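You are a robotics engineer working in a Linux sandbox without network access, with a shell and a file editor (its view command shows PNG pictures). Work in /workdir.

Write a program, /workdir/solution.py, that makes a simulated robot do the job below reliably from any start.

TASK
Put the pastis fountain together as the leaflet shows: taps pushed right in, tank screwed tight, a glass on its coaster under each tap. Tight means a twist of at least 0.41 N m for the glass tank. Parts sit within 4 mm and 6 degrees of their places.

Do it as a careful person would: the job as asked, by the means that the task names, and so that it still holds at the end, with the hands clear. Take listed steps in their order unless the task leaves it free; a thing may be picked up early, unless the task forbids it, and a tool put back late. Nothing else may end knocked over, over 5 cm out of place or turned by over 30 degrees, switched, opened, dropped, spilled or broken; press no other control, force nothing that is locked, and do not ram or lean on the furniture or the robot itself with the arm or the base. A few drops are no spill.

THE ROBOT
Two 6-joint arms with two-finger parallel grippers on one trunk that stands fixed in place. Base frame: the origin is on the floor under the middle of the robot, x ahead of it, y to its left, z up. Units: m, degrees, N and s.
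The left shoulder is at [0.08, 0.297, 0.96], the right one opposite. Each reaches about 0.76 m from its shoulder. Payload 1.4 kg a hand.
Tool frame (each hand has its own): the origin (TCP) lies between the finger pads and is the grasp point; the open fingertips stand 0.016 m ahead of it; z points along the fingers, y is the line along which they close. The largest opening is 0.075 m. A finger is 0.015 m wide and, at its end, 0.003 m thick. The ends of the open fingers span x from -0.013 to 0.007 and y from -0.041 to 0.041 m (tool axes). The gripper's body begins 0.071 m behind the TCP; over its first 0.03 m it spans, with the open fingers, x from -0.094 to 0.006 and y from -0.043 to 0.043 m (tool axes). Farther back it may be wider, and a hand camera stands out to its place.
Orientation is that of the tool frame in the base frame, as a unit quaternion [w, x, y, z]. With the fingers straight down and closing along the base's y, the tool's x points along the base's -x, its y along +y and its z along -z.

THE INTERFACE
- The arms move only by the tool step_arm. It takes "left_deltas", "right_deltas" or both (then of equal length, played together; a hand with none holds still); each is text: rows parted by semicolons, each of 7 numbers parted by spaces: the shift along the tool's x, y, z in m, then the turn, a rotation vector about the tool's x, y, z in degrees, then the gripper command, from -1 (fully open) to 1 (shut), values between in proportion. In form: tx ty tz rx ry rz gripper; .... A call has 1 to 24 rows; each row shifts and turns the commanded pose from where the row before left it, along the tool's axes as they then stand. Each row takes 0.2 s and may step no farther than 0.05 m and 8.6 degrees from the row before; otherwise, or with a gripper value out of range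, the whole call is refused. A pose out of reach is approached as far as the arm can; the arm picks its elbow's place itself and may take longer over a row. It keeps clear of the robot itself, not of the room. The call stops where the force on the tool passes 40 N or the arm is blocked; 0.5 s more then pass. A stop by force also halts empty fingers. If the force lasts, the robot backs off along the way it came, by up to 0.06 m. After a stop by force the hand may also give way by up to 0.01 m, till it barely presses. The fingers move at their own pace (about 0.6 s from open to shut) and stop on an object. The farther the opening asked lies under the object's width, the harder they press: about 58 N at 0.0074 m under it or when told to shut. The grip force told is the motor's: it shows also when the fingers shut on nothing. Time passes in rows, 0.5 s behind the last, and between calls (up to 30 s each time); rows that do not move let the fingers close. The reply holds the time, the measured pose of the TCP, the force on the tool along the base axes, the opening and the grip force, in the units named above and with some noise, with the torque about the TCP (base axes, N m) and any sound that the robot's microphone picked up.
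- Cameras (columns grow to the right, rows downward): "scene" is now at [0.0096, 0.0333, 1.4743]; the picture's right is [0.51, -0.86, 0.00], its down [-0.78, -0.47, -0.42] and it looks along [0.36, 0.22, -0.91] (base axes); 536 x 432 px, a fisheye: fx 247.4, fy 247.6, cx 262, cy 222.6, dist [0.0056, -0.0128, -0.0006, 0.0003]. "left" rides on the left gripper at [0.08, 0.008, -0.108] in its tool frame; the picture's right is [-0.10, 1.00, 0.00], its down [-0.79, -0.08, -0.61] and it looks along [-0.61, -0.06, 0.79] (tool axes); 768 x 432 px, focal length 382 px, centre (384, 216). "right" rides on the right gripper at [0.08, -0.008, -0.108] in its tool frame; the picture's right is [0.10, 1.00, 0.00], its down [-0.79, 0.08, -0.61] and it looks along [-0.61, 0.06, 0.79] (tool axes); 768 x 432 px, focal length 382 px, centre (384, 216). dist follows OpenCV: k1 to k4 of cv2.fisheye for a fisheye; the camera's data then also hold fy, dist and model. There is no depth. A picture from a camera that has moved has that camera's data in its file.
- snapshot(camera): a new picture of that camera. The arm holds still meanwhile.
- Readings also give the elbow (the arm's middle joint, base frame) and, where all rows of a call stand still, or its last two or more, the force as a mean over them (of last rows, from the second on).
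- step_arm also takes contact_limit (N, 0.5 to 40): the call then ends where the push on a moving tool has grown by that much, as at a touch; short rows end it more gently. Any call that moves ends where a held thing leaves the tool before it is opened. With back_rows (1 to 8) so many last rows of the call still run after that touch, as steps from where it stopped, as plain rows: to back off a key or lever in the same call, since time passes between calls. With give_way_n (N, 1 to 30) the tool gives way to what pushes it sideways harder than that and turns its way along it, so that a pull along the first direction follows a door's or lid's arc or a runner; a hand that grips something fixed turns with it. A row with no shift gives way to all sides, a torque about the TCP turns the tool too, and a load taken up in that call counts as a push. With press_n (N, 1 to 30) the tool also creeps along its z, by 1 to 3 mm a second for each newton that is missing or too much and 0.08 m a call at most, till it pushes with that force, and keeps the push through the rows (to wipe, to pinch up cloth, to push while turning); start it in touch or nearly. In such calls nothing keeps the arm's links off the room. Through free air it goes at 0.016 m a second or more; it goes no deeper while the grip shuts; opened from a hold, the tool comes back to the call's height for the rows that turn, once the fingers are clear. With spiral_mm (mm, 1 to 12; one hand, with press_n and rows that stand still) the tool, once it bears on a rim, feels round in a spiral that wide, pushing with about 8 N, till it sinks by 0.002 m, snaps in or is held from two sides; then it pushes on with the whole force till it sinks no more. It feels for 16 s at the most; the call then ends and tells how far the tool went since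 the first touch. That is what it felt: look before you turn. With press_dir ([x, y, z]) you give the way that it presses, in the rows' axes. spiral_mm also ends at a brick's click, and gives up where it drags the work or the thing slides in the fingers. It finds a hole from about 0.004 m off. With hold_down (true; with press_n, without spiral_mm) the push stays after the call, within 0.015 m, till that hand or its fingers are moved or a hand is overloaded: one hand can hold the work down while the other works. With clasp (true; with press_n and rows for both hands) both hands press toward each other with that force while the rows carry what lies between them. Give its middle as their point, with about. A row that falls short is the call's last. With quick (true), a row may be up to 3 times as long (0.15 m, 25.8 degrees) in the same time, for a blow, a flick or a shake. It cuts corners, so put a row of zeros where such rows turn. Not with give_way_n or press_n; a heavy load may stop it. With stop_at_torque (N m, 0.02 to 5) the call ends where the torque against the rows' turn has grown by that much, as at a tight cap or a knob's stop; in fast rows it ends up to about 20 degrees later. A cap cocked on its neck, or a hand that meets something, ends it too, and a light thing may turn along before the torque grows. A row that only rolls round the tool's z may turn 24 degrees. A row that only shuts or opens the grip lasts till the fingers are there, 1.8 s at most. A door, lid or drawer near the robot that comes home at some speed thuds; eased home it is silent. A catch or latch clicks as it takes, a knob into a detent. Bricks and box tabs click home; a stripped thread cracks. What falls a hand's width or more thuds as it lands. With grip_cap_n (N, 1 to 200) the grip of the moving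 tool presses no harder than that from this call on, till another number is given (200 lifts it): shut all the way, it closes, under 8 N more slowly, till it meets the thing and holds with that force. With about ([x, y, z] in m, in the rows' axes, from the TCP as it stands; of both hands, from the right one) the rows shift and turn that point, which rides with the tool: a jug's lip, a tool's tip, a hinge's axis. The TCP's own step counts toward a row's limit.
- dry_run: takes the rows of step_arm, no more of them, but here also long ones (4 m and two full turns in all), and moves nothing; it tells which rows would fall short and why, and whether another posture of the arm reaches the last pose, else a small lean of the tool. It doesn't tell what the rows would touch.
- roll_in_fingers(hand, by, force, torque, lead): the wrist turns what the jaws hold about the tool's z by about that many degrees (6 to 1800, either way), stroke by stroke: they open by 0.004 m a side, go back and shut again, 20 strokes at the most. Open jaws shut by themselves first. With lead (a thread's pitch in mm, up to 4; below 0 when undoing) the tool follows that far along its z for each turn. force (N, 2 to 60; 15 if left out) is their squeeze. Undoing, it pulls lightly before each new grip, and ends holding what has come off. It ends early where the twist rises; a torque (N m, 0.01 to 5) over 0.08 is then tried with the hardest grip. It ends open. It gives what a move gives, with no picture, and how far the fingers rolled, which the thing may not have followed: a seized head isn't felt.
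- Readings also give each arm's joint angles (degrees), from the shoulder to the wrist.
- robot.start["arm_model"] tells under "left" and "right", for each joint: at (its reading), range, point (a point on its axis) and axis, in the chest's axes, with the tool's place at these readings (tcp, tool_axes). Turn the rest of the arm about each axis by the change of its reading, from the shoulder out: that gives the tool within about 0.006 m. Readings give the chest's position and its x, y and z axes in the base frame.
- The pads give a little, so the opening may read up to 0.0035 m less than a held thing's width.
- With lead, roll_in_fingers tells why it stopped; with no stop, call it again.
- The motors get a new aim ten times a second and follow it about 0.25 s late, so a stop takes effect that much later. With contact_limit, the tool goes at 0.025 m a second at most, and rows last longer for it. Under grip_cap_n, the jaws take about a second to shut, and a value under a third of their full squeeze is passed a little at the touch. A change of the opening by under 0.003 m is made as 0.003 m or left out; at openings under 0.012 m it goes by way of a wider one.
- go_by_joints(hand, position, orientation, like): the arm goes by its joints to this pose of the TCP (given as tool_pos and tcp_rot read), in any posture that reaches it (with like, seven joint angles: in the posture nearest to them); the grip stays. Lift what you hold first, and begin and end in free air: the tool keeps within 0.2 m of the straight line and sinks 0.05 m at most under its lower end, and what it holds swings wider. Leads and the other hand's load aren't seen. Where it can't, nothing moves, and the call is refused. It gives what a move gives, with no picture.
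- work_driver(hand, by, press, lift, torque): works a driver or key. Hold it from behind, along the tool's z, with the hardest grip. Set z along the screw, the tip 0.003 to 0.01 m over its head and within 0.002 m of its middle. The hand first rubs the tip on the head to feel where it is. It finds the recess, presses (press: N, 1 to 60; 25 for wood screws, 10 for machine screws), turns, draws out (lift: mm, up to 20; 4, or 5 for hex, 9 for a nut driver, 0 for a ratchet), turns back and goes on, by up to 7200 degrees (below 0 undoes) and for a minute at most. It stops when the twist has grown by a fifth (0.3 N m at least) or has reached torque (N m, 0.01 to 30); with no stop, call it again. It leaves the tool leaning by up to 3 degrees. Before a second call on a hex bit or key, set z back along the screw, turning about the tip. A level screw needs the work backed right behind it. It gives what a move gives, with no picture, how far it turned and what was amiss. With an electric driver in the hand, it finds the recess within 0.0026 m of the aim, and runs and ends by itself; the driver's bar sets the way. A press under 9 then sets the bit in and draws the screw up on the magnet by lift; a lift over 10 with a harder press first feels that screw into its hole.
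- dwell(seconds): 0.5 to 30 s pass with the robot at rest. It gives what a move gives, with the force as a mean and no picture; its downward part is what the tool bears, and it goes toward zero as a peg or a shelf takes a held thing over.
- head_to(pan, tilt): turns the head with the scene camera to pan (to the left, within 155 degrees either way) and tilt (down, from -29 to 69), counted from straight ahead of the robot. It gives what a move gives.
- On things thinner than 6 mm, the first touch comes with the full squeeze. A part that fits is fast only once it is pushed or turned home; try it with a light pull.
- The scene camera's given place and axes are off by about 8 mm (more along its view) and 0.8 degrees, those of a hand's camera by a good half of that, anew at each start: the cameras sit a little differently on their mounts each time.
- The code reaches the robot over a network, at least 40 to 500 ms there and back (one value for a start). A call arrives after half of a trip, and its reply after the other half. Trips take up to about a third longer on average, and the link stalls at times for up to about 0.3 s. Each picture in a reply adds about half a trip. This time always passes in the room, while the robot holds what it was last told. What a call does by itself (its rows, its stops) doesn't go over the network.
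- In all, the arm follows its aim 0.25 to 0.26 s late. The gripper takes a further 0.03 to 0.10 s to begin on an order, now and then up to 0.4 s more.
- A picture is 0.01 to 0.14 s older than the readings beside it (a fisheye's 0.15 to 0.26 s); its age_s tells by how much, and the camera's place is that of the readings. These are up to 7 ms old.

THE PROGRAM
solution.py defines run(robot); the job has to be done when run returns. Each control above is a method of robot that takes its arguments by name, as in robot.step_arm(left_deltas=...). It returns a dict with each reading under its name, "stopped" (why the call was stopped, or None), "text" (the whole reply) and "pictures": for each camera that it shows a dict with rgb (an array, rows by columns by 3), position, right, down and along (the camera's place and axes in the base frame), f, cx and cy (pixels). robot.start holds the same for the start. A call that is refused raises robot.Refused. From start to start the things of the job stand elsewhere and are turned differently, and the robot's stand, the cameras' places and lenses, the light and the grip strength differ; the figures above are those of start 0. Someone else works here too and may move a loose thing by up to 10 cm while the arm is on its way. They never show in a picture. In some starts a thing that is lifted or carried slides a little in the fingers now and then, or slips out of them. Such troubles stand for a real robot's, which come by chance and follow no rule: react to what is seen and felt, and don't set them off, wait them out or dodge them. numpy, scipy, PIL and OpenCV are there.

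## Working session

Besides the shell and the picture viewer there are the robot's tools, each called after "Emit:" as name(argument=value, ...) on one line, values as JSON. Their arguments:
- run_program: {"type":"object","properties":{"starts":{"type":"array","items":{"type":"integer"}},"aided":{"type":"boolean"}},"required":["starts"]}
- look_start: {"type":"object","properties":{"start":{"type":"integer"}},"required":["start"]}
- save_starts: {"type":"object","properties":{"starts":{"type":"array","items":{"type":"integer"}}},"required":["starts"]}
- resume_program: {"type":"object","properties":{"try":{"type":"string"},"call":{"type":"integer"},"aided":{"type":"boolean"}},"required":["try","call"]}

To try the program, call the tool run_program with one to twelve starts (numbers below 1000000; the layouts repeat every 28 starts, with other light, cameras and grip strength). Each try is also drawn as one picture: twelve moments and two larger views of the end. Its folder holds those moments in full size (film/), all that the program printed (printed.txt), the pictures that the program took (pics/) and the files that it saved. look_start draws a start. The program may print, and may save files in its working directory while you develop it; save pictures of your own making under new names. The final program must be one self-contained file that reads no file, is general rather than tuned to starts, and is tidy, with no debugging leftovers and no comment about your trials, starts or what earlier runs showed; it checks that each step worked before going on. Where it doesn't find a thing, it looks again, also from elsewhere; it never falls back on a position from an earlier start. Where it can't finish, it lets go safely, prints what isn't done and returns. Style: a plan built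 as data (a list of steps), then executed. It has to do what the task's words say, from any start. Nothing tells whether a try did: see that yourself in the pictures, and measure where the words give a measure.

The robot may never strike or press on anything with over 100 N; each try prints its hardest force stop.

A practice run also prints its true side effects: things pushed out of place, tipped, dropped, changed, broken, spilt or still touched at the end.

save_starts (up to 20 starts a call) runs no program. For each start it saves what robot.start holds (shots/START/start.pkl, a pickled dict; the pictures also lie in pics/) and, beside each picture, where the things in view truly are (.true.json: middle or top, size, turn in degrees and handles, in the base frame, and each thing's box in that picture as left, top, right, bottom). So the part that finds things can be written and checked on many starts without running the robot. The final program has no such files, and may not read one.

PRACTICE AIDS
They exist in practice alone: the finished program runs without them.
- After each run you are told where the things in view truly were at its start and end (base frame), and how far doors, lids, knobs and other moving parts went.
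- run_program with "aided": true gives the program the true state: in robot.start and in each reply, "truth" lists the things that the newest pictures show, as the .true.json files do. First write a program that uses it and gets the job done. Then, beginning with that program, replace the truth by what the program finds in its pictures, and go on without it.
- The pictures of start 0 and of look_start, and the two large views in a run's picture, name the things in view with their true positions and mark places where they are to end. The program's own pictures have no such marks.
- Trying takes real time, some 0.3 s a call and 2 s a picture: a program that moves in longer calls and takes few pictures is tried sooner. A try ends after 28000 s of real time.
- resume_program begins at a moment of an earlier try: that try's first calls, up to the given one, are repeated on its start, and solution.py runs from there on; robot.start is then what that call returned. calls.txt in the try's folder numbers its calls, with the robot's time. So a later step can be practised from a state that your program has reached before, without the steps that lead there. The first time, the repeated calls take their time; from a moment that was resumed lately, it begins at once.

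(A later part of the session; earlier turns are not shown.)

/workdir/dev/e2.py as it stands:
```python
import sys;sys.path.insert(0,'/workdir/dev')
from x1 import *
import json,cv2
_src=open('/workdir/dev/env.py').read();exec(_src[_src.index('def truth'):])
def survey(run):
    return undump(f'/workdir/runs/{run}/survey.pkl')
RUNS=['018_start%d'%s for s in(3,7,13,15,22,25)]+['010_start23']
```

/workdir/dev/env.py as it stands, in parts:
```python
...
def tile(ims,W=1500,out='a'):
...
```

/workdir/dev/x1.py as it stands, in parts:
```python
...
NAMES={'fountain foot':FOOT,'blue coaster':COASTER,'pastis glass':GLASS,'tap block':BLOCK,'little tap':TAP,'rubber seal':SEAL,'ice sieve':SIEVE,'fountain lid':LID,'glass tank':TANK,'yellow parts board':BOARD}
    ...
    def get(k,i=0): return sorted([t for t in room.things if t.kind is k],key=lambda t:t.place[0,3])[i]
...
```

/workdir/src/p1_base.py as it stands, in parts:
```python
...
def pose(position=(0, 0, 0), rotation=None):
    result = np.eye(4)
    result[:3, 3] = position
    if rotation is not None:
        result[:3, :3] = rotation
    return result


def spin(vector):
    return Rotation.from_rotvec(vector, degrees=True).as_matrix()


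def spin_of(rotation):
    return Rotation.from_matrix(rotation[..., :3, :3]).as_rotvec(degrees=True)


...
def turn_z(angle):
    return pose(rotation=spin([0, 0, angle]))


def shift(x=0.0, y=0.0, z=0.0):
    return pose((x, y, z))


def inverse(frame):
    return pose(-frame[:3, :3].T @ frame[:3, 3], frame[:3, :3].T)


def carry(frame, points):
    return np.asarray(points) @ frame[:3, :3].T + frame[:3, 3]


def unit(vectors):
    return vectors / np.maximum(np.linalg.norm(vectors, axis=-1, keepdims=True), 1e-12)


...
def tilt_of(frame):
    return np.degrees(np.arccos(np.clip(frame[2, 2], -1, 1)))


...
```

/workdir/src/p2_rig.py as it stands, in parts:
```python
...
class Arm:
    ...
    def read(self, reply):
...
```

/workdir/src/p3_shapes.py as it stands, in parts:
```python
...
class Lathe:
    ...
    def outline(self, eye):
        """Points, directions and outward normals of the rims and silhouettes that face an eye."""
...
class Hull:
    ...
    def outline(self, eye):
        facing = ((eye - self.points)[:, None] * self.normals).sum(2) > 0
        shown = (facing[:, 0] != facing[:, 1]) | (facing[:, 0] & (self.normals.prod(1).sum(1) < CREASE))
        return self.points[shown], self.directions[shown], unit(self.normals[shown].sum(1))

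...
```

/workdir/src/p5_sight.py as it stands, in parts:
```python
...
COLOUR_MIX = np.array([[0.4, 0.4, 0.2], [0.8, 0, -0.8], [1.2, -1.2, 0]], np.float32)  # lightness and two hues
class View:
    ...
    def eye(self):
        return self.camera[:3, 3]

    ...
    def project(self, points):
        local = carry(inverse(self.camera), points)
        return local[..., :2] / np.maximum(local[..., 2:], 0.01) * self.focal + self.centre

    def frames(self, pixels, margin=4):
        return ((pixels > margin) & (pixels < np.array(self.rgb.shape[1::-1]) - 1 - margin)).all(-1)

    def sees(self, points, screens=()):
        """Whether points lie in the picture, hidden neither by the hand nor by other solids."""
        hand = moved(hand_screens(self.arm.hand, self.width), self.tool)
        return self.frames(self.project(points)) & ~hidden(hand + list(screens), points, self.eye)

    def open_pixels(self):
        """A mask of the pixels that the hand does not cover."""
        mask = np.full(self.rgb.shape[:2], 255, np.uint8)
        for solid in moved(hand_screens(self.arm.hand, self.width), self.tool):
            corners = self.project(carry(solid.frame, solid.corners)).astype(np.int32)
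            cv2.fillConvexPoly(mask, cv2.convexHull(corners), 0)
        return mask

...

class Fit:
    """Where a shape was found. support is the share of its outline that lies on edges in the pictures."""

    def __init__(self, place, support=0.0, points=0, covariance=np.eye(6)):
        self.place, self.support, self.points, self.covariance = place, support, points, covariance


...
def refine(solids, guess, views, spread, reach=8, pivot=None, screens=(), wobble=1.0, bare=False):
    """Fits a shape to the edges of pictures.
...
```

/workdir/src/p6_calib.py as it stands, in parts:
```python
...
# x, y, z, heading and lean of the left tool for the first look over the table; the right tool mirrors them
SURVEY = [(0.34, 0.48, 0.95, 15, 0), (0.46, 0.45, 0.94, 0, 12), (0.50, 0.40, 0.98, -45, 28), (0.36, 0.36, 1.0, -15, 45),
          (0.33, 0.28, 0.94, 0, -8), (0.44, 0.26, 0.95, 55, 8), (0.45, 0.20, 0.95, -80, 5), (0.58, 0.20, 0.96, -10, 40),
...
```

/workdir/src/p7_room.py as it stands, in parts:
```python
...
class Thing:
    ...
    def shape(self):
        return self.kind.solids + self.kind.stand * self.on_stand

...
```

```bash
cd /workdir && python3 - <<'E'
import re
s=open('src/p6_calib.py').read()
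i=s.index('SURVEY = [');j=s.index('PARKED')
s=s[:i]+'''SURVEY = [(0.27, 0.42, 0.95, 5, -5), (0.34, 0.48, 0.95, 15, 0), (0.42, 0.45, 0.94, 80, 5), (0.45, 0.50, 0.94, 0, 10),
          (0.50, 0.40, 0.98, -45, 28), (0.36, 0.36, 1.0, -15, 45), (0.28, 0.33, 0.95, -15, 0), (0.44, 0.26, 0.95, 55, 8),
          (0.45, 0.20, 0.95, -80, 5), (0.58, 0.20, 0.96, -10, 40), (0.44, 0.10, 0.98, 20, 32), (0.46, 0.05, 0.95, -45, 18),
          (0.34, 0.05, 0.95, -10, 0), (0.32, 0.16, 1.02, -5, 28), (0.33, 0.24, 0.94, 0, -8)]
'''+s[j:]
open('src/p6_calib.py','w').write(s)

s=open('src/p5_sight.py').read()
s=s.replace('''

class Fit:''','''
    @functools.cached_property
    def edge_map(self):
        """At half size and for eight directions: how clearly an edge runs that way nearby; NaN behind the hand."""
        smooth = cv2.GaussianBlur(self.rgb.astype(np.float32), (0, 0), 0.9)
        level = cv2.blur(smooth.mean(2), (5, 5)) + 25
        down, right = np.gradient(smooth @ COLOUR_MIX.T, axis=(0, 1))
        angles = np.linspace(0, np.pi, 8, endpoint=False, dtype=np.float32)
        across = np.stack([np.linalg.norm(np.cos(angle) * down - np.sin(angle) * right, axis=2) for angle in angles], 2)
        contrast = np.maximum(across - 1.5 * np.roll(across, 4, 2) - 1, 0) / level[..., None]
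        strength = ndimage.maximum_filter(contrast ** 2 / (contrast ** 2 + 0.04 ** 2), (4, 4, 1))[::2, ::2]
        strength = ndimage.gaussian_filter(strength, (1.1, 1.1, 0))
        strength -= 0.7 * ndimage.uniform_filter(strength.mean(2), 9)[..., None]
        strength[self.open_pixels()[::2, ::2] == 0] = np.nan
        strength[[0, -1]] = strength[:, [0, -1]] = np.nan
        return strength.astype(np.float16)


class Fit:''')
open('src/p5_sight.py','w').write(s)
E
cat > src/p6a_search.py <<'E'


# ---------------------------------------------------------------- searching pictures for the parts

BOARD_HEIGHT = 0.742  # roughly; the pictures tell it better
BOARD_HALF, BOARD_THICKNESS = np.array([0.165, 0.44]), 0.012


@functools.lru_cache(4000)
def template(kind, on_stand, direction):
    """Some points, with their directions, of a kind's outline as it is seen from a direction."""
    points, directions = outline(kind.solids + kind.stand * on_stand, kind.middle + 0.3 * unit(np.array(direction) + 0.01))
    some = np.linspace(0, len(points) - 1, 24 + int(600 * kind.radius)).astype(int)
    return np.insert(points[some], 3, 1, axis=1).T.astype(np.float32), directions[some].T.astype(np.float32)


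def likeness(kind, on_stand, places, views):
    """A quick score, for each of many places, of how well a kind's outline falls on edges in the views."""
    total, weight = np.zeros(len(places)), np.zeros(len(places))
    middles = places[:, :3, :3] @ kind.middle + places[:, :3, 3]
    for view in views:
        near = np.linalg.norm(middles - view.eye, axis=1) < 0.47 + kind.radius
        inside = view.frames(view.project(middles), -kind.radius * 1000)
        own = np.flatnonzero(near & inside & ((middles - view.eye) @ view.camera[:3, 2] > 0.05))
        bearings = np.round(4.5 * unit(np.einsum("nji,nj->ni", places[own, :3, :3], view.eye - middles[own])))
        groups = bearings @ [1, 16, 256]
        lens = np.c_[np.eye(3, 2) * view.focal / 2, np.r_[view.centre / 2 + 0.5, 1]] @ inverse(view.camera)[:3]
        for first in np.unique(groups, return_index=True)[1]:
            group = own[groups == groups[first]]
            points, directions = template(kind, on_stand, tuple(bearings[first]))
            matrices = (lens @ places[group]).astype(np.float32).transpose(1, 0, 2)
            (x, y, depth), (dx, dy, dz) = matrices @ points, matrices[..., :3] @ directions
            x, y = x / np.maximum(depth, 0.01), y / np.maximum(depth, 0.01)
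            way = (np.arctan2(dy - y * dz, dx - x * dz) * np.float32(8 / np.pi) + 8.5).astype(int) & 7
            rows, columns = view.edge_map.shape[:2]
            values = view.edge_map[y.clip(0, rows - 1).astype(int), x.clip(0, columns - 1).astype(int), way].astype(np.float32)
            total[group] += np.nansum(values, 1) / values.shape[1]
            weight[group] += np.isfinite(values).mean(1)
    return total / (weight + 0.5)


def grid(xs, ys, step):
    return np.stack(np.meshgrid(np.arange(*xs, step), np.arange(*ys, step)), -1).reshape(-1, 2)


def resting_places(kind, board, spots, stances):
    """Places with a kind's middle over spots of the board's plane: flat on board or table, or aslant on the edge."""
    beyond = np.sign(spots) * np.maximum(abs(spots) - BOARD_HALF + 0.025, 0)
    slants = [(np.eye(3), np.ones(len(spots), bool))]
    for heading, tilt in itertools.product(np.radians(range(0, 360, 45)), (15, 22, 29) if kind.radius < 0.08 else ()):
        outward = np.array([np.cos(heading), np.sin(heading), 0])
        slants.append((spin(tilt * np.cross(UP, outward)), (unit(beyond) @ outward[:2] > 0.9) & (abs(beyond).max(1) < 0.05)))
    found = []
    for stance, (slant, own) in itertools.product(stances, slants):
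        rotation = slant @ stance[:3, :3]
        points = (kind.points - kind.middle) @ rotation.T
        points = points[points[:, 2] < points[:, 2].min() + BOARD_THICKNESS + 0.002]
        over = (abs(spots[own, None] + points[:, :2]) < BOARD_HALF).all(2)
        on_board = np.where(over, -points[:, 2], -1).max(1)
        on_table = -points[:, 2].min() - BOARD_THICKNESS
        if slant[2, 2] == 1:
            stable = (abs(spots[own]) < BOARD_HALF + 0.003).all(1) | (on_board < on_table)
        else:
            stable = abs(on_board - on_table) < 0.003
        places = np.tile(pose(rotation=rotation), (stable.sum(), 1, 1))
        places[:, :3, 3] = np.c_[spots[own], np.maximum(on_board, on_table)][stable] - rotation @ kind.middle
        found.append(places)
    return board @ np.vstack(found)


def nearest_views(views, point, count=6):
    seeing = [view for view in views if view.frames(view.project(point), -10)]
    return sorted(seeing, key=lambda view: np.linalg.norm(view.eye - point) + 0.15 * ~view.sees(point[None])[0])[:count]


def best_fits(kind, on_stand, places, views, count, screens=()):
    """Exact fits at the most promising of many places."""
    scores = likeness(kind, on_stand, places, views)
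    middles = places[:, :3, :3] @ kind.middle + places[:, :3, 3]
    fits = []
    while len(fits) < count and scores.max(initial=0) > 0.08:
        best = np.argmax(scores)
        slant = 5 if 8 < tilt_of(places[best]) < 172 else 1.2
        fit = refine(kind.solids + kind.stand * on_stand, places[best], nearest_views(views, middles[best]),
                     [0.004, 0.004, 0.003, slant, slant, 8], 10, pose(middles[best]), screens, 0.6)
        fit.score = scores[best]
        fits.append(fit)
        scores[np.linalg.norm(middles - middles[best], axis=1) < 0.012] = 0
    return fits


def find_board(views):
    places = [shift(x, y, BOARD_HEIGHT) @ turn_z(yaw) for x, y in grid((0.40, 0.66), (-0.1, 0.3), 0.005) for yaw in range(-4, 5)]
    guess = places[np.argmax(likeness(BOARD, False, np.array(places), views))]
    return refine(BOARD.solids, guess, views, [0.005, 0.005, 0.003, 0.5, 0.5, 1], 10, wobble=0.6)
E
cat > dev/t14.py <<'E'
from e2 import *
for run in [RUNS[int(i)] for i in sys.argv[1].split(',')]:
    V,T,P=survey(run);t0=time.time();[v.edge_map for v in V];print(run,'maps %.1f'%(time.time()-t0))
    b=find_board(V);tb=[t for t in T if t['name']=='yellow parts board'][0];print('board %.2f'%b.support,(b.place[:3,3]-[*tb['centre'][:2],.742])*1000,spin_of(b.place),tb['yaw'],'%.1f'%(time.time()-t0))
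    B=b.place
    for k in (FOOT,COASTER,GLASS,BLOCK,TAP,SEAL,TANK,SIEVE,LID):
        t0=time.time();st=bool(k.stand);G=grid((-.215,.19),(-.5,.5),.005 if k is not FOOT else .006)
        if k is FOOT: G=G[(abs(G)<[.13,.2]).all(1)]
        S=[turn_z(a) for a in range(0,k.period or 1,5 if k is FOOT else 15)] if k is not TAP else [turn_z(-90)]
        if st: pl=np.array([B@shift(*g,k.rest)@S[0] for g in G])
        else: pl=resting_places(k,B,G,S)
        t1=time.time();F=best_fits(k,st,pl,V,5);C=np.array([t['centre'] for t in T if NAMES.get(t['name']) is k])
        out=[]
        for f in F:
            d=np.linalg.norm(C-carry(f.place,k.middle),axis=1).min()*1000;out.append('%s%.2f/%.2f %3.0f'%('*' if d<9 else ' ',f.score,f.support,d)+(' T%d'%tilt_of(f.place) if tilt_of(f.place)>5 else ''))
        print('%-8s %6d %.1f %.1f'%(k.name,len(pl),t1-t0,time.time()-t1),' |'.join(out))
E
cd dev && (python3 t14.py 0,1,2 > /tmp/a.txt & python3 t14.py 3,4,5 > /tmp/b.txt; wait; cat /tmp/a.txt /tmp/b.txt)
```

```text
018_start3 maps 5.2
board 0.54 [-0.76 -0.36 -3.64] [-0.02  1.    0.34] -90.0 35.5
foot     103716 0.6 36.0 *0.47/0.61   1 | 0.26/0.20  10 |*0.26/0.62   1 |*0.25/0.58   1 |*0.23/0.62   1
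coaster   17568 0.1 1.6 *0.57/0.75   2 T23 |*0.53/0.74   3 T24 | 0.34/0.32 249 | 0.32/0.33 101 T20 | 0.28/0.27 240
glass     17111 0.1 2.4 *0.35/0.47   2 |*0.31/0.42   2 | 0.22/0.27 250 T22 | 0.20/0.21 258 | 0.16/0.12 206 T27
block    209509 0.6 9.2 *0.31/0.49   3 | 0.22/0.22 603 T32 | 0.21/0.22 629 T33 | 0.21/0.24 620 T30 | 0.20/0.21 599 T35
tap       16200 0.2 3.0 *0.35/0.54   2 |*0.31/0.50   2 | 0.18/0.14 519 | 0.15/0.19  12 | 0.15/0.14 469
seal      16200 0.2 1.4 *0.59/0.70   3 | 0.22/0.13 680 | 0.20/0.22 612 | 0.20/0.17 630 | 0.20/0.20 638
tank      15246 0.1 2.3 *0.42/0.54   4 | 0.15/0.17 656 T23 | 0.12/0.13 245 |*0.12/0.54   4 |*0.12/0.54   4
sieve     17350 0.1 1.5 *0.43/0.65   2 T21 |*0.29/0.31   6 | 0.23/0.16 319 | 0.21/0.20 262 | 0.20/0.20 325
lid       17230 0.2 1.3 *0.52/0.69   3 | 0.39/0.38 252 T23 | 0.37/0.39 556 T22 | 0.29/0.29 225 T22 | 0.28/0.45 295
018_start7 maps 5.0
board 0.29 [21.73  1.4  -2.52] [ 0.13  0.02 -1.03] -90.0 33.1
foot     103716 0.8 25.9 *0.51/0.65   2 |*0.30/0.65   1 |*0.28/0.55   1 |*0.26/0.64   1 | 0.22/0.19  12
coaster   17568 0.1 0.8 *0.44/0.76   4 |*0.43/0.71   4 | 0.30/0.32 181 T6 | 0.27/0.32 286 T17 | 0.26/0.28 245
glass     17111 0.1 2.6 *0.30/0.45   2 |*0.29/0.40   2 | 0.24/0.18 181 T17 | 0.22/0.24 185 | 0.21/0.19 117 T5
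block    209509 0.9 9.7 *0.31/0.55   4 | 0.22/0.27 380 T19 | 0.20/0.21 376 T21 | 0.20/0.18 282 | 0.19/0.21 526 T30
tap       16200 0.1 1.8 *0.25/0.42   3 |*0.24/0.44   4 | 0.15/0.19  10 | 0.15/0.15 301 | 0.13/0.14 311
seal      16200 0.1 0.9 *0.50/0.69   5 | 0.22/0.25 450 | 0.21/0.18 786 | 0.20/0.23 564 | 0.20/0.17 262
tank      15246 0.1 2.1 *0.43/0.60   3 | 0.14/0.14 247 |*0.14/0.56   3 |*0.14/0.60   2 | 0.13/0.10 518 T28
sieve     17350 0.1 1.8 *0.47/0.61   3 | 0.34/0.31 612 T13 | 0.29/0.25 300 T23 | 0.25/0.30 612 | 0.20/0.22 525
lid       17230 0.2 1.5  0.38/0.30 297 T13 |*0.36/0.65   4 T28 | 0.35/0.37 622 T20 | 0.27/0.48 565 | 0.26/0.25 505 T33
018_start13 maps 6.1
board 0.38 [-2.45  0.76 -2.62] [-0.08  0.78  0.54] -90.0 33.7
foot     103716 0.6 33.1 *0.45/0.57   1 |*0.31/0.57   1 |*0.26/0.57   1 | 0.23/0.20  11 | 0.23/0.24 143
coaster   17568 0.3 1.9 *0.60/0.75   4 T25 |*0.54/0.76   3 | 0.35/0.29 304 | 0.29/0.20 304 | 0.28/0.31 286 T6
glass     17111 0.1 2.4 *0.27/0.37   3 |*0.27/0.37   2 | 0.18/0.14 184 T33 | 0.15/0.12 202 | 0.15/0.13 194
block    209509 0.9 10.0 *0.32/0.56   4 T19 | 0.24/0.25 415 T37 | 0.23/0.25 400 T37 | 0.23/0.24 403 T37 | 0.23/0.23 426 T37
tap       16200 0.1 1.8 *0.31/0.45   2 |*0.29/0.46   3 |*0.16/0.26   7 | 0.15/0.13  15 | 0.14/0.11  18
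seal      16200 0.1 0.9 *0.52/0.67   4 | 0.24/0.19 747 | 0.22/0.19 189 | 0.20/0.21 193 | 0.19/0.15 756
tank      15246 0.1 2.3 *0.36/0.59   4 |*0.15/0.59   4 | 0.15/0.12 570 T30 | 0.14/0.15 120 |*0.13/0.59   4
sieve     17350 0.1 2.1 *0.50/0.63   1 |*0.25/0.56   2 | 0.25/0.27 313 T27 | 0.20/0.25 587 | 0.20/0.19 448 T6
lid       17230 0.2 1.2 *0.46/0.70   3 | 0.43/0.39 304 T12 | 0.42/0.44 614 | 0.30/0.26 150 | 0.30/0.47 500
018_start15 maps 5.3
board 0.39 [-2.69  1.69 -1.24] [ 0.16  0.84 -0.36] -90.0 39.2
foot     103716 0.7 36.6 *0.53/0.56   2 |*0.30/0.57   2 |*0.30/0.57   2 |*0.28/0.56   2 |*0.26/0.46   3
coaster   17568 0.1 1.6 *0.61/0.74   4 |*0.58/0.72   4 T20 | 0.38/0.34 246 | 0.32/0.32 238 T7 |*0.30/0.74   4
glass     17111 0.1 3.2 *0.27/0.38   3 |*0.24/0.33   2 | 0.17/0.12 172 | 0.16/0.13 201 T27 | 0.14/0.17 184
block    209509 0.9 9.1 *0.32/0.48   3 | 0.26/0.25 300 T35 | 0.25/0.24 295 T37 | 0.24/0.24 297 T36 | 0.23/0.24 302 T36
tap       16200 0.1 2.2 *0.32/0.42   3 |*0.32/0.41   3 | 0.15/0.12 250 | 0.15/0.14 513 | 0.15/0.12 269
seal      16200 0.1 0.9 *0.55/0.70   5 | 0.22/0.14 746 | 0.21/0.18 177 | 0.20/0.16 384 | 0.18/0.15 275
tank      15246 0.1 2.8 *0.43/0.55   3 |*0.13/0.55   3 | 0.13/0.10 613 T28 | 0.13/0.10 307 | 0.12/0.09 481
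sieve     17350 0.1 1.4 *0.51/0.59   2 | 0.24/0.40 328 T36 | 0.23/0.41 310 T36 | 0.23/0.25 469 T23 | 0.23/0.24 322 T5
lid       17230 0.2 1.3 *0.48/0.65   3 | 0.44/0.42 609 | 0.42/0.46 254 T24 | 0.38/0.51 381 | 0.29/0.53 513
018_start22 maps 6.1
board 0.37 [ 0.42  0.39 -4.96] [ 0.1   0.55 -0.1 ] -90.0 41.9
foot     103716 1.1 27.5 *0.51/0.62   3 |*0.28/0.62   3 |*0.28/0.62   3 | 0.26/0.27  12 |*0.26/0.22   9
coaster   17568 0.1 1.0 *0.61/0.75   2 |*0.60/0.77   2 | 0.34/0.30 242 |*0.26/0.72   2 | 0.25/0.33 323 T26
glass     17111 0.1 1.8 *0.29/0.37   3 |*0.25/0.37   4 | 0.18/0.39 216 T29 | 0.16/0.20 238 | 0.15/0.11 154
block    209509 0.6 6.8 *0.35/0.52   2 | 0.22/0.22  88 | 0.21/0.25 338 T34 | 0.20/0.19 729 T18 | 0.20/0.16 724 T20
tap       16200 0.1 1.6 *0.33/0.50   2 |*0.32/0.51   3 | 0.15/0.27   9 | 0.15/0.20  12 |*0.15/0.38   3
seal      16200 0.1 0.9 *0.52/0.72   1 | 0.23/0.24 812 | 0.21/0.17 516 | 0.20/0.19 812 | 0.19/0.19 828
tank      15246 0.1 2.1 *0.42/0.57   3 |*0.14/0.56   3 |*0.13/0.56   3 | 0.12/0.10 239 |*0.12/0.57   3
sieve     17350 0.1 2.1 *0.46/0.67   4 T29 | 0.24/0.45 380 T31 | 0.23/0.42 365 T31 | 0.22/0.27  17 |*0.22/0.67   4 T29
lid       17230 0.2 1.5  0.43/0.43 241 |*0.42/0.72   2 | 0.41/0.45 531 | 0.26/0.11 781 | 0.24/0.50 376
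018_start25 maps 7.4
board 0.49 [-2.3   0.03 -2.94] [0.07 1.23 0.11] -90.0 45.1
foot     103716 0.7 24.9 *0.48/0.58   2 |*0.28/0.59   1 |*0.26/0.58   2 | 0.25/0.20 144 | 0.23/0.21 143
coaster   17568 0.1 1.2 *0.57/0.76   4 |*0.56/0.79   3 |*0.29/0.42   8 | 0.28/0.28 258 | 0.27/0.32 165
glass     17111 0.1 2.0 *0.32/0.44   3 |*0.32/0.45   2 | 0.24/0.19 253 | 0.17/0.24 237 T25 | 0.14/0.14 220
block    209509 0.6 6.5 *0.31/0.52   3 T20 | 0.20/0.29 735 T35 | 0.19/0.15 101 | 0.19/0.25 709 T35 | 0.19/0.26 728 T36
tap       16200 0.1 1.3 *0.30/0.48   3 |*0.30/0.52   2 | 0.17/0.15  32 | 0.15/0.27  11 | 0.14/0.16  12
seal      16200 0.1 0.8 *0.60/0.71   4 | 0.23/0.24 818 | 0.22/0.16 263 | 0.20/0.15 497 | 0.20/0.16 363
tank      15246 0.1 1.8 *0.42/0.54   3 |*0.13/0.54   3 | 0.12/0.09 285 | 0.12/0.11 270 T6 | 0.11/0.14 728
sieve     17350 0.1 1.1 *0.45/0.54   2 T21 | 0.23/0.20 533 |*0.22/0.24   9 | 0.22/0.20 454 |*0.18/0.24   9
lid       17230 0.2 1.0  0.41/0.41 257 | 0.40/0.38 495 |*0.28/0.67   4 T26 | 0.25/0.42 527 | 0.24/0.27 185 T12
```

```bash
cd /workdir && ls && ls src dev && wc -l src/*
```

```text
dev
pics
runs
shots
solution.py
src
start0
dev:
__pycache__
a.png
b.png
cal_cache.py
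ck
crop.py
devlog.py
e2.py
env.py
f1.py
g_hand.py
g_parts.py
geo.py
harness.py
kfit.py
kfit2.py
kin0.py
lib0.py
m0.png
m1.png
mask_left.png
mask_right.png
mm.py
mont.py
plot.py
sfm.py
t1.py
t10.py
t11.py
t12.py
t13.py
t14.py
t2.py
t3.py
t4.py
t5.py
t6.py
t7.py
t8.py
t9.py
tab.py
tmpview.py
x1.py

src:
p1_base.py
p2_rig.py
p3_shapes.py
p4_parts.py
p5_sight.py
p6_calib.py
p6a_search.py
p7_room.py
p8_job.py
  167 src/p1_base.py
  162 src/p2_rig.py
  139 src/p3_shapes.py
  128 src/p4_parts.py
  147 src/p5_sight.py
  141 src/p6_calib.py
   95 src/p6a_search.py
  103 src/p7_room.py
   30 src/p8_job.py
 1112 total
```

```bash
cd /workdir && cat src/p1_base.py src/p2_rig.py
```

```text
"""Assembles the pastis fountain in the order of its leaflet."""
import copy
import functools
import itertools

import cv2
import numpy as np
from scipy import ndimage, sparse
from scipy.spatial import ConvexHull
from scipy.spatial.transform import Rotation

HANDS = ("left", "right")
SIDE = {"left": 1, "right": -1}
OTHER = {"left": "right", "right": "left"}
UP = np.array([0.0, 0.0, 1.0])


class Trouble(Exception):
    """A step did not work out as it should."""


# ---------------------------------------------------------------- poses (4 x 4 matrices, metres and degrees)

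def pose(position=(0, 0, 0), rotation=None):
    result = np.eye(4)
    result[:3, 3] = position
    if rotation is not None:
        result[:3, :3] = rotation
    return result


def spin(vector):
    return Rotation.from_rotvec(vector, degrees=True).as_matrix()


def spin_of(rotation):
    return Rotation.from_matrix(rotation[..., :3, :3]).as_rotvec(degrees=True)


def nudge(values):
    """The pose of three shifts and a rotation vector."""
    return pose(values[:3], spin(values[3:6]))


def turn_x(angle):
    return pose(rotation=spin([angle, 0, 0]))


def turn_y(angle):
    return pose(rotation=spin([0, angle, 0]))


def turn_z(angle):
    return pose(rotation=spin([0, 0, angle]))


def shift(x=0.0, y=0.0, z=0.0):
    return pose((x, y, z))


def inverse(frame):
    return pose(-frame[:3, :3].T @ frame[:3, 3], frame[:3, :3].T)


def carry(frame, points):
    return np.asarray(points) @ frame[:3, :3].T + frame[:3, 3]


def unit(vectors):
    return vectors / np.maximum(np.linalg.norm(vectors, axis=-1, keepdims=True), 1e-12)


def wrap(angle, period=360):
    return (angle + period / 2) % period - period / 2


def yaw_of(frame):
    return np.degrees(np.arctan2(frame[1, 0], frame[0, 0]))


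def tilt_of(frame):
    return np.degrees(np.arccos(np.clip(frame[2, 2], -1, 1)))


def upright(frame):
    return pose(frame[:3, 3]) @ turn_z(yaw_of(frame))


def distance(first, second):
    return np.linalg.norm(first[:3, 3] - second[:3, 3])


def angle_between(first, second):
    return np.linalg.norm(spin_of(first[:3, :3].T @ second[:3, :3]))


def blend(first, second, share):
    """The pose a share of the way along the straight line between two poses."""
    turn = spin_of(first[:3, :3].T @ second[:3, :3])
    return pose(first[:3, 3] + share * (second[:3, 3] - first[:3, 3]), first[:3, :3] @ spin(share * turn))


def pointing(heading=0.0, lean=0.0):
    """A tool with level jaws whose fingers lean from straight down toward a heading."""
    return turn_z(heading) @ turn_y(180 - lean)


# ---------------------------------------------------------------- the arms' kinematics

JOINT_LOW = np.array([-148.0, -88, 22, -88, 2, -118])
JOINT_HIGH = np.array([173.0, 118, 175, 88, 178, 118])
JOINT_HOME = np.array([0.0, 0, 90, 0, 90, 0])
JOINT_POINTS = np.array([[0, 0, 0], [0.02, 0, 0], [0.02, 0, 0.264], [0.265, 0, 0.324], [0.339, 0, 0.324],
                         [0.374, 0, 0.324]])
TOOL_AT_HOME = shift(0.5053, 0, 0.28) @ turn_y(90)
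WRIST_IN_TOOL = np.array([-0.044, 0, -0.1663])


class Chain:
    """Forward and inverse kinematics of one arm."""

    def __init__(self, hand, chest):
        self.side = side = SIDE[hand]
        self.base = np.asarray(chest) + [0.06, 0.3 * side, 0]
        self.offsets = np.zeros(6)  # true minus read joint angles
        self.axes = np.array([[0, 0, -side], [0, 1, 0], [0, 1, 0], [0, 1, 0], [0, 0, side], [-side, 0, 0]], float)

    def links(self, joints):
        """Points on the joint axes, the axes and the tool pose, for one or many postures."""
        turns = (joints + self.offsets - JOINT_HOME)[..., None] * self.axes
        turns = spin(turns.reshape(-1, 3)).reshape(turns.shape + (3,))
        rotation, point, points, axes = np.eye(3), self.base, [], []
        for index, link in enumerate(np.diff(np.vstack([JOINT_POINTS, TOOL_AT_HOME[:3, 3]]), axis=0)):
            rotation = rotation @ turns[..., index, :, :]
            axes.append(rotation @ self.axes[index])
            points.append(point + 0 * axes[-1])
            point = point + rotation @ link
        tool = np.zeros(point.shape[:-1] + (4, 4))
        tool[..., :3, :3], tool[..., :3, 3], tool[..., 3, 3] = rotation @ TOOL_AT_HOME[:3, :3], point, 1
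        return np.stack(points, -2), np.stack(axes, -2), tool

    def tool(self, joints):
        return self.links(joints)[2]

    def jacobian(self, joints, point=None):
        """Shift of a point on the tool (m) and turn of the tool (rad) for each radian of each joint."""
        points, axes, tool = self.links(joints)
        return np.vstack([np.cross(axes, (tool[:3, 3] if point is None else point) - points).T, axes.T])

    def solve(self, tool):
        """The joint angles for one or many tool poses; NaN where the arm is too short."""
        x, y, z = np.moveaxis(tool[..., :3, :3] @ WRIST_IN_TOOL + tool[..., :3, 3] - self.base, -1, 0)
        heading = np.arctan2(y, x)
        ahead = np.stack([np.cos(heading), np.sin(heading), 0 * heading], -1)
        across, fingers = np.cross(UP, ahead), tool[..., :3, 2]
        pitch = np.arctan2(-fingers[..., 2], (fingers * ahead).sum(-1))
        swing = np.arcsin(np.clip((fingers * across).sum(-1), -1, 1))
        under = -np.sin(pitch)[..., None] * ahead - np.cos(pitch)[..., None] * UP
        roll = np.arctan2(-(tool[..., :3, 1] * under).sum(-1), (tool[..., :3, 0] * under).sum(-1))
        out, up = np.hypot(x, y) - 0.02 - 0.074 * np.cos(pitch), z + 0.074 * np.sin(pitch)
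        upper, fore = 0.264, np.hypot(0.245, 0.06)
        cosine = (out ** 2 + up ** 2 - upper ** 2 - fore ** 2) / (2 * upper * fore)
        bend = np.where(abs(cosine) <= 1, np.arccos(np.clip(cosine, -1, 1)), np.nan)
        shoulder = np.arctan2(out, up) - np.arctan2(fore * np.sin(bend), upper + fore * np.cos(bend))
        elbow = bend + np.arctan2(0.06, 0.245)
        return np.degrees(np.stack([-self.side * heading, shoulder, elbow, pitch + np.pi / 2 - shoulder - elbow,
                                    np.pi / 2 + self.side * swing, -self.side * roll], -1)) - self.offsets


# ---------------------------------------------------------------- moving the arms and taking pictures

FULL_OPENING = 0.075
FRICTION = np.array([0.22, 0.62, 0.58, 0.44, 0.40, 0.38])  # how far each joint trails its aim, degrees
BREAKAWAY = np.array([0.13, 0.8, 0.5, 0.3, 0.28, 0.3])  # the lead that gets a joint moving again, degrees
STIFFNESS = np.array([1.4, 1.4, 1.4, 0.175, 0.175, 0.175])  # N m for each degree that a joint is off its aim


class Arm:
    """One arm: its readings, its calibration and the aim that its motors were last given."""

    def __init__(self, hand, start):
        self.hand = hand
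        self.told = Chain(hand, start["chest position"])  # the arm as its readings tell it
        self.chain = Chain(hand, start["chest position"])  # the arm as it truly is
        self.read(start)
        self.aim = self.told.tool(self.joints)
        self.sag = np.zeros(6)  # the part of aim minus reading that is neither friction nor load
        self.grip, self.load = -1.0, None
        self.mount = self.given_mount = inverse(self.aim) @ given_camera(start["pictures"][hand])

    def read(self, reply):
        joints = np.delete(reply[self.hand + "_joint angles"], 2)
        jacobian = self.told.jacobian(joints)[:3] * np.radians(1)
        miss = np.array(reply[self.hand + "_tool_pos"]) - self.told.tool(joints)[:3, 3]
        self.joints = joints + jacobian.T @ np.linalg.solve(jacobian @ jacobian.T + 4e-6 * np.eye(3), miss)
        self.width = reply[self.hand + "_gripper_width"]
        self.squeeze = reply[self.hand + "_finger_force"]
        self.force = np.array(reply[self.hand + "_force"])
        self.torque = np.array(reply[self.hand + "_wrist_torque"])

    @property
    def tool(self):
        return self.chain.tool(self.joints)

    @property
    def lag(self):
        return self.told.solve(self.aim) - self.joints

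    def lead_for(self, joints, force=(0, 0, 0), torque=(0, 0, 0), point=None):
        """How far the aims must lead the joints for the tool to exert a force and a torque at a point."""
        return self.chain.jacobian(joints, point).T @ np.r_[force, torque] / STIFFNESS

    def bearing(self, joints):
        """The lead that bears the weight of the thing in the hand."""
        if self.load is None:
            return np.zeros(6)
        kind = self.load.kind
        return self.lead_for(joints, 9.81 * kind.mass * UP, point=carry(self.chain.tool(joints) @ self.load.hold, kind.middle))

    def rows(self, postures):
        """Rows of step_arm that take the aim through joint postures; the aim is moved along."""
        rows = []
        for goal in self.told.tool(np.array(postures)):
            count = int(max(distance(self.aim, goal) / 0.049, angle_between(self.aim, goal) / 8.4)) + 1
            for aim in [blend(self.aim, goal, (index + 1) / count) for index in range(count - 1)] + [goal]:
                step = inverse(self.aim) @ aim
                rows.append(" ".join(f"{value:.6f}" for value in (*step[:3, 3], *spin_of(step), self.grip)))
                self.aim = aim
        return rows


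def given_camera(picture):
    axes = np.array([picture["right"], picture["down"], picture["along"]]).T
    return pose(picture["position"], Rotation.from_matrix(axes).as_matrix())


def leeway(joints):
    """Degrees left to the nearest joint limit in one or many postures."""
    return np.nan_to_num(np.minimum(joints - JOINT_LOW, JOINT_HIGH - joints).min(-1), nan=-99)


def eased(count):
    """Shares of a way for its rows, shorter at both ends so that the arm does not swing."""
    steps = np.minimum(np.minimum(np.arange(count) + 1, (count - np.arange(count)) * 0.7), 2.0)
    return np.cumsum(steps) / steps.sum()


class Rig:
    """The robot, moved in true (calibrated) poses."""

    def __init__(self, robot):
        self.robot = robot
        self.arms = {hand: Arm(hand, robot.start) for hand in HANDS}
        self.reply = robot.start

    def call(self, name, **arguments):
        try:
            self.reply = getattr(self.robot, name)(**arguments)
        except self.robot.Refused as refusal:
            raise Trouble(f"{name} was refused: {refusal}") from refusal
        if "left_joint angles" in self.reply:
            for arm in self.arms.values():
                arm.read(self.reply)
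        return self.reply

    def send(self, aims, **options):
        """Runs the motors' aims through joint postures, given by arm. Returns why it stopped, or None."""
        rows = {arm: arm.rows(path) for arm, path in aims.items()}
        count = max(map(len, rows.values()))
        for arm, own in rows.items():
            own += [f"0 0 0 0 0 0 {arm.grip:.6f}"] * (count - len(own))
        for part in np.array_split(np.arange(count), -(-count // 24)):
            deltas = {arm.hand + "_deltas": ";".join(own[index] for index in part) for arm, own in rows.items()}
            stopped = self.call("step_arm", **deltas, **options)["stopped"]
            if stopped:
                for arm in rows:
                    arm.aim = arm.told.tool(arm.joints + arm.sag)
                return stopped
        return None

    def follow(self, arm, postures, free=True, **options):
        """Takes the joints through postures, leading each by its friction. In free air the sag is learnt."""
        anchor, way, aims = arm.joints, np.zeros(6), []
        lead = np.clip(arm.lag - arm.bearing(anchor) - arm.sag, -FRICTION, FRICTION)
        for posture in postures:
            moving = abs(posture - anchor) > 0.04
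            way = np.where(moving, np.sign(posture - anchor), way)
            anchor, lead = np.where(moving, posture, anchor), np.where(moving, way * FRICTION, lead)
            aims.append(posture + lead + arm.sag + arm.bearing(posture))
        stopped = self.send({arm: np.clip(aims, JOINT_LOW - [0, 0, 6, 0, 0, 0], JOINT_HIGH)}, **options)
        if free and not stopped:
            self.learn(arm, np.where(way != 0, postures[-1] - arm.joints, 0))
        return stopped

    @staticmethod
    def learn(arm, miss):
        arm.sag = arm.sag + 0.35 * miss + 0.6 * (miss - np.clip(miss, -0.3, 0.3))

    def line(self, arm, goal, step=0.02, turn=6.0, **options):
        """Moves the tool straight to a pose."""
        start = arm.tool
        length = max(distance(start, goal) / step, angle_between(start, goal) / turn)
        postures = arm.chain.solve(np.array([blend(start, goal, share) for share in eased(int(length + 1.9))]))
        if leeway(postures).min() < -3:
            raise Trouble(f"the {arm.hand} hand cannot reach along its way")
        return self.follow(arm, postures, **options)

    def settle(self, arm, goal, tolerance=0.0006, point=(0, 0, 0), tries=6):
        """Corrects the tool's pose in free air until a point of it (in tool axes) is where it should be."""
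        for _ in range(tries):
            tool = arm.tool
            miss = np.r_[carry(goal, point) - carry(tool, point), np.radians(spin_of(goal @ inverse(tool))) * 0.04]
            if np.linalg.norm(miss) < tolerance:
                return
            jacobian = arm.chain.jacobian(arm.joints, carry(tool, point)) * np.radians(np.repeat([1, 0.04], 3))[:, None]
            reluctance = np.diag(np.array([0.3, 1.6, 0.6, 0.25, 0.2, 0.1]) / 1000) ** 2
            step = np.linalg.solve(jacobian.T @ jacobian + reluctance, jacobian.T @ miss)
            posture = arm.joints + step
            aim = posture + arm.sag + arm.bearing(posture) + BREAKAWAY * np.tanh(step / 0.12)
            if self.send({arm: [np.clip(aim, JOINT_LOW - [0, 0, 6, 0, 0, 0], JOINT_HIGH)]}):
                return
            self.learn(arm, posture - arm.joints)

    def fingers(self, arm, opening, force=200):
        arm.grip = float(np.clip(1 - 2 * opening / FULL_OPENING, -1, 1))
        return self.send({arm: [arm.told.solve(arm.aim)]}, grip_cap_n=force)

    def picture(self, arm):
        return View(arm, self.call("snapshot", camera=arm.hand)["pictures"][arm.hand])
```

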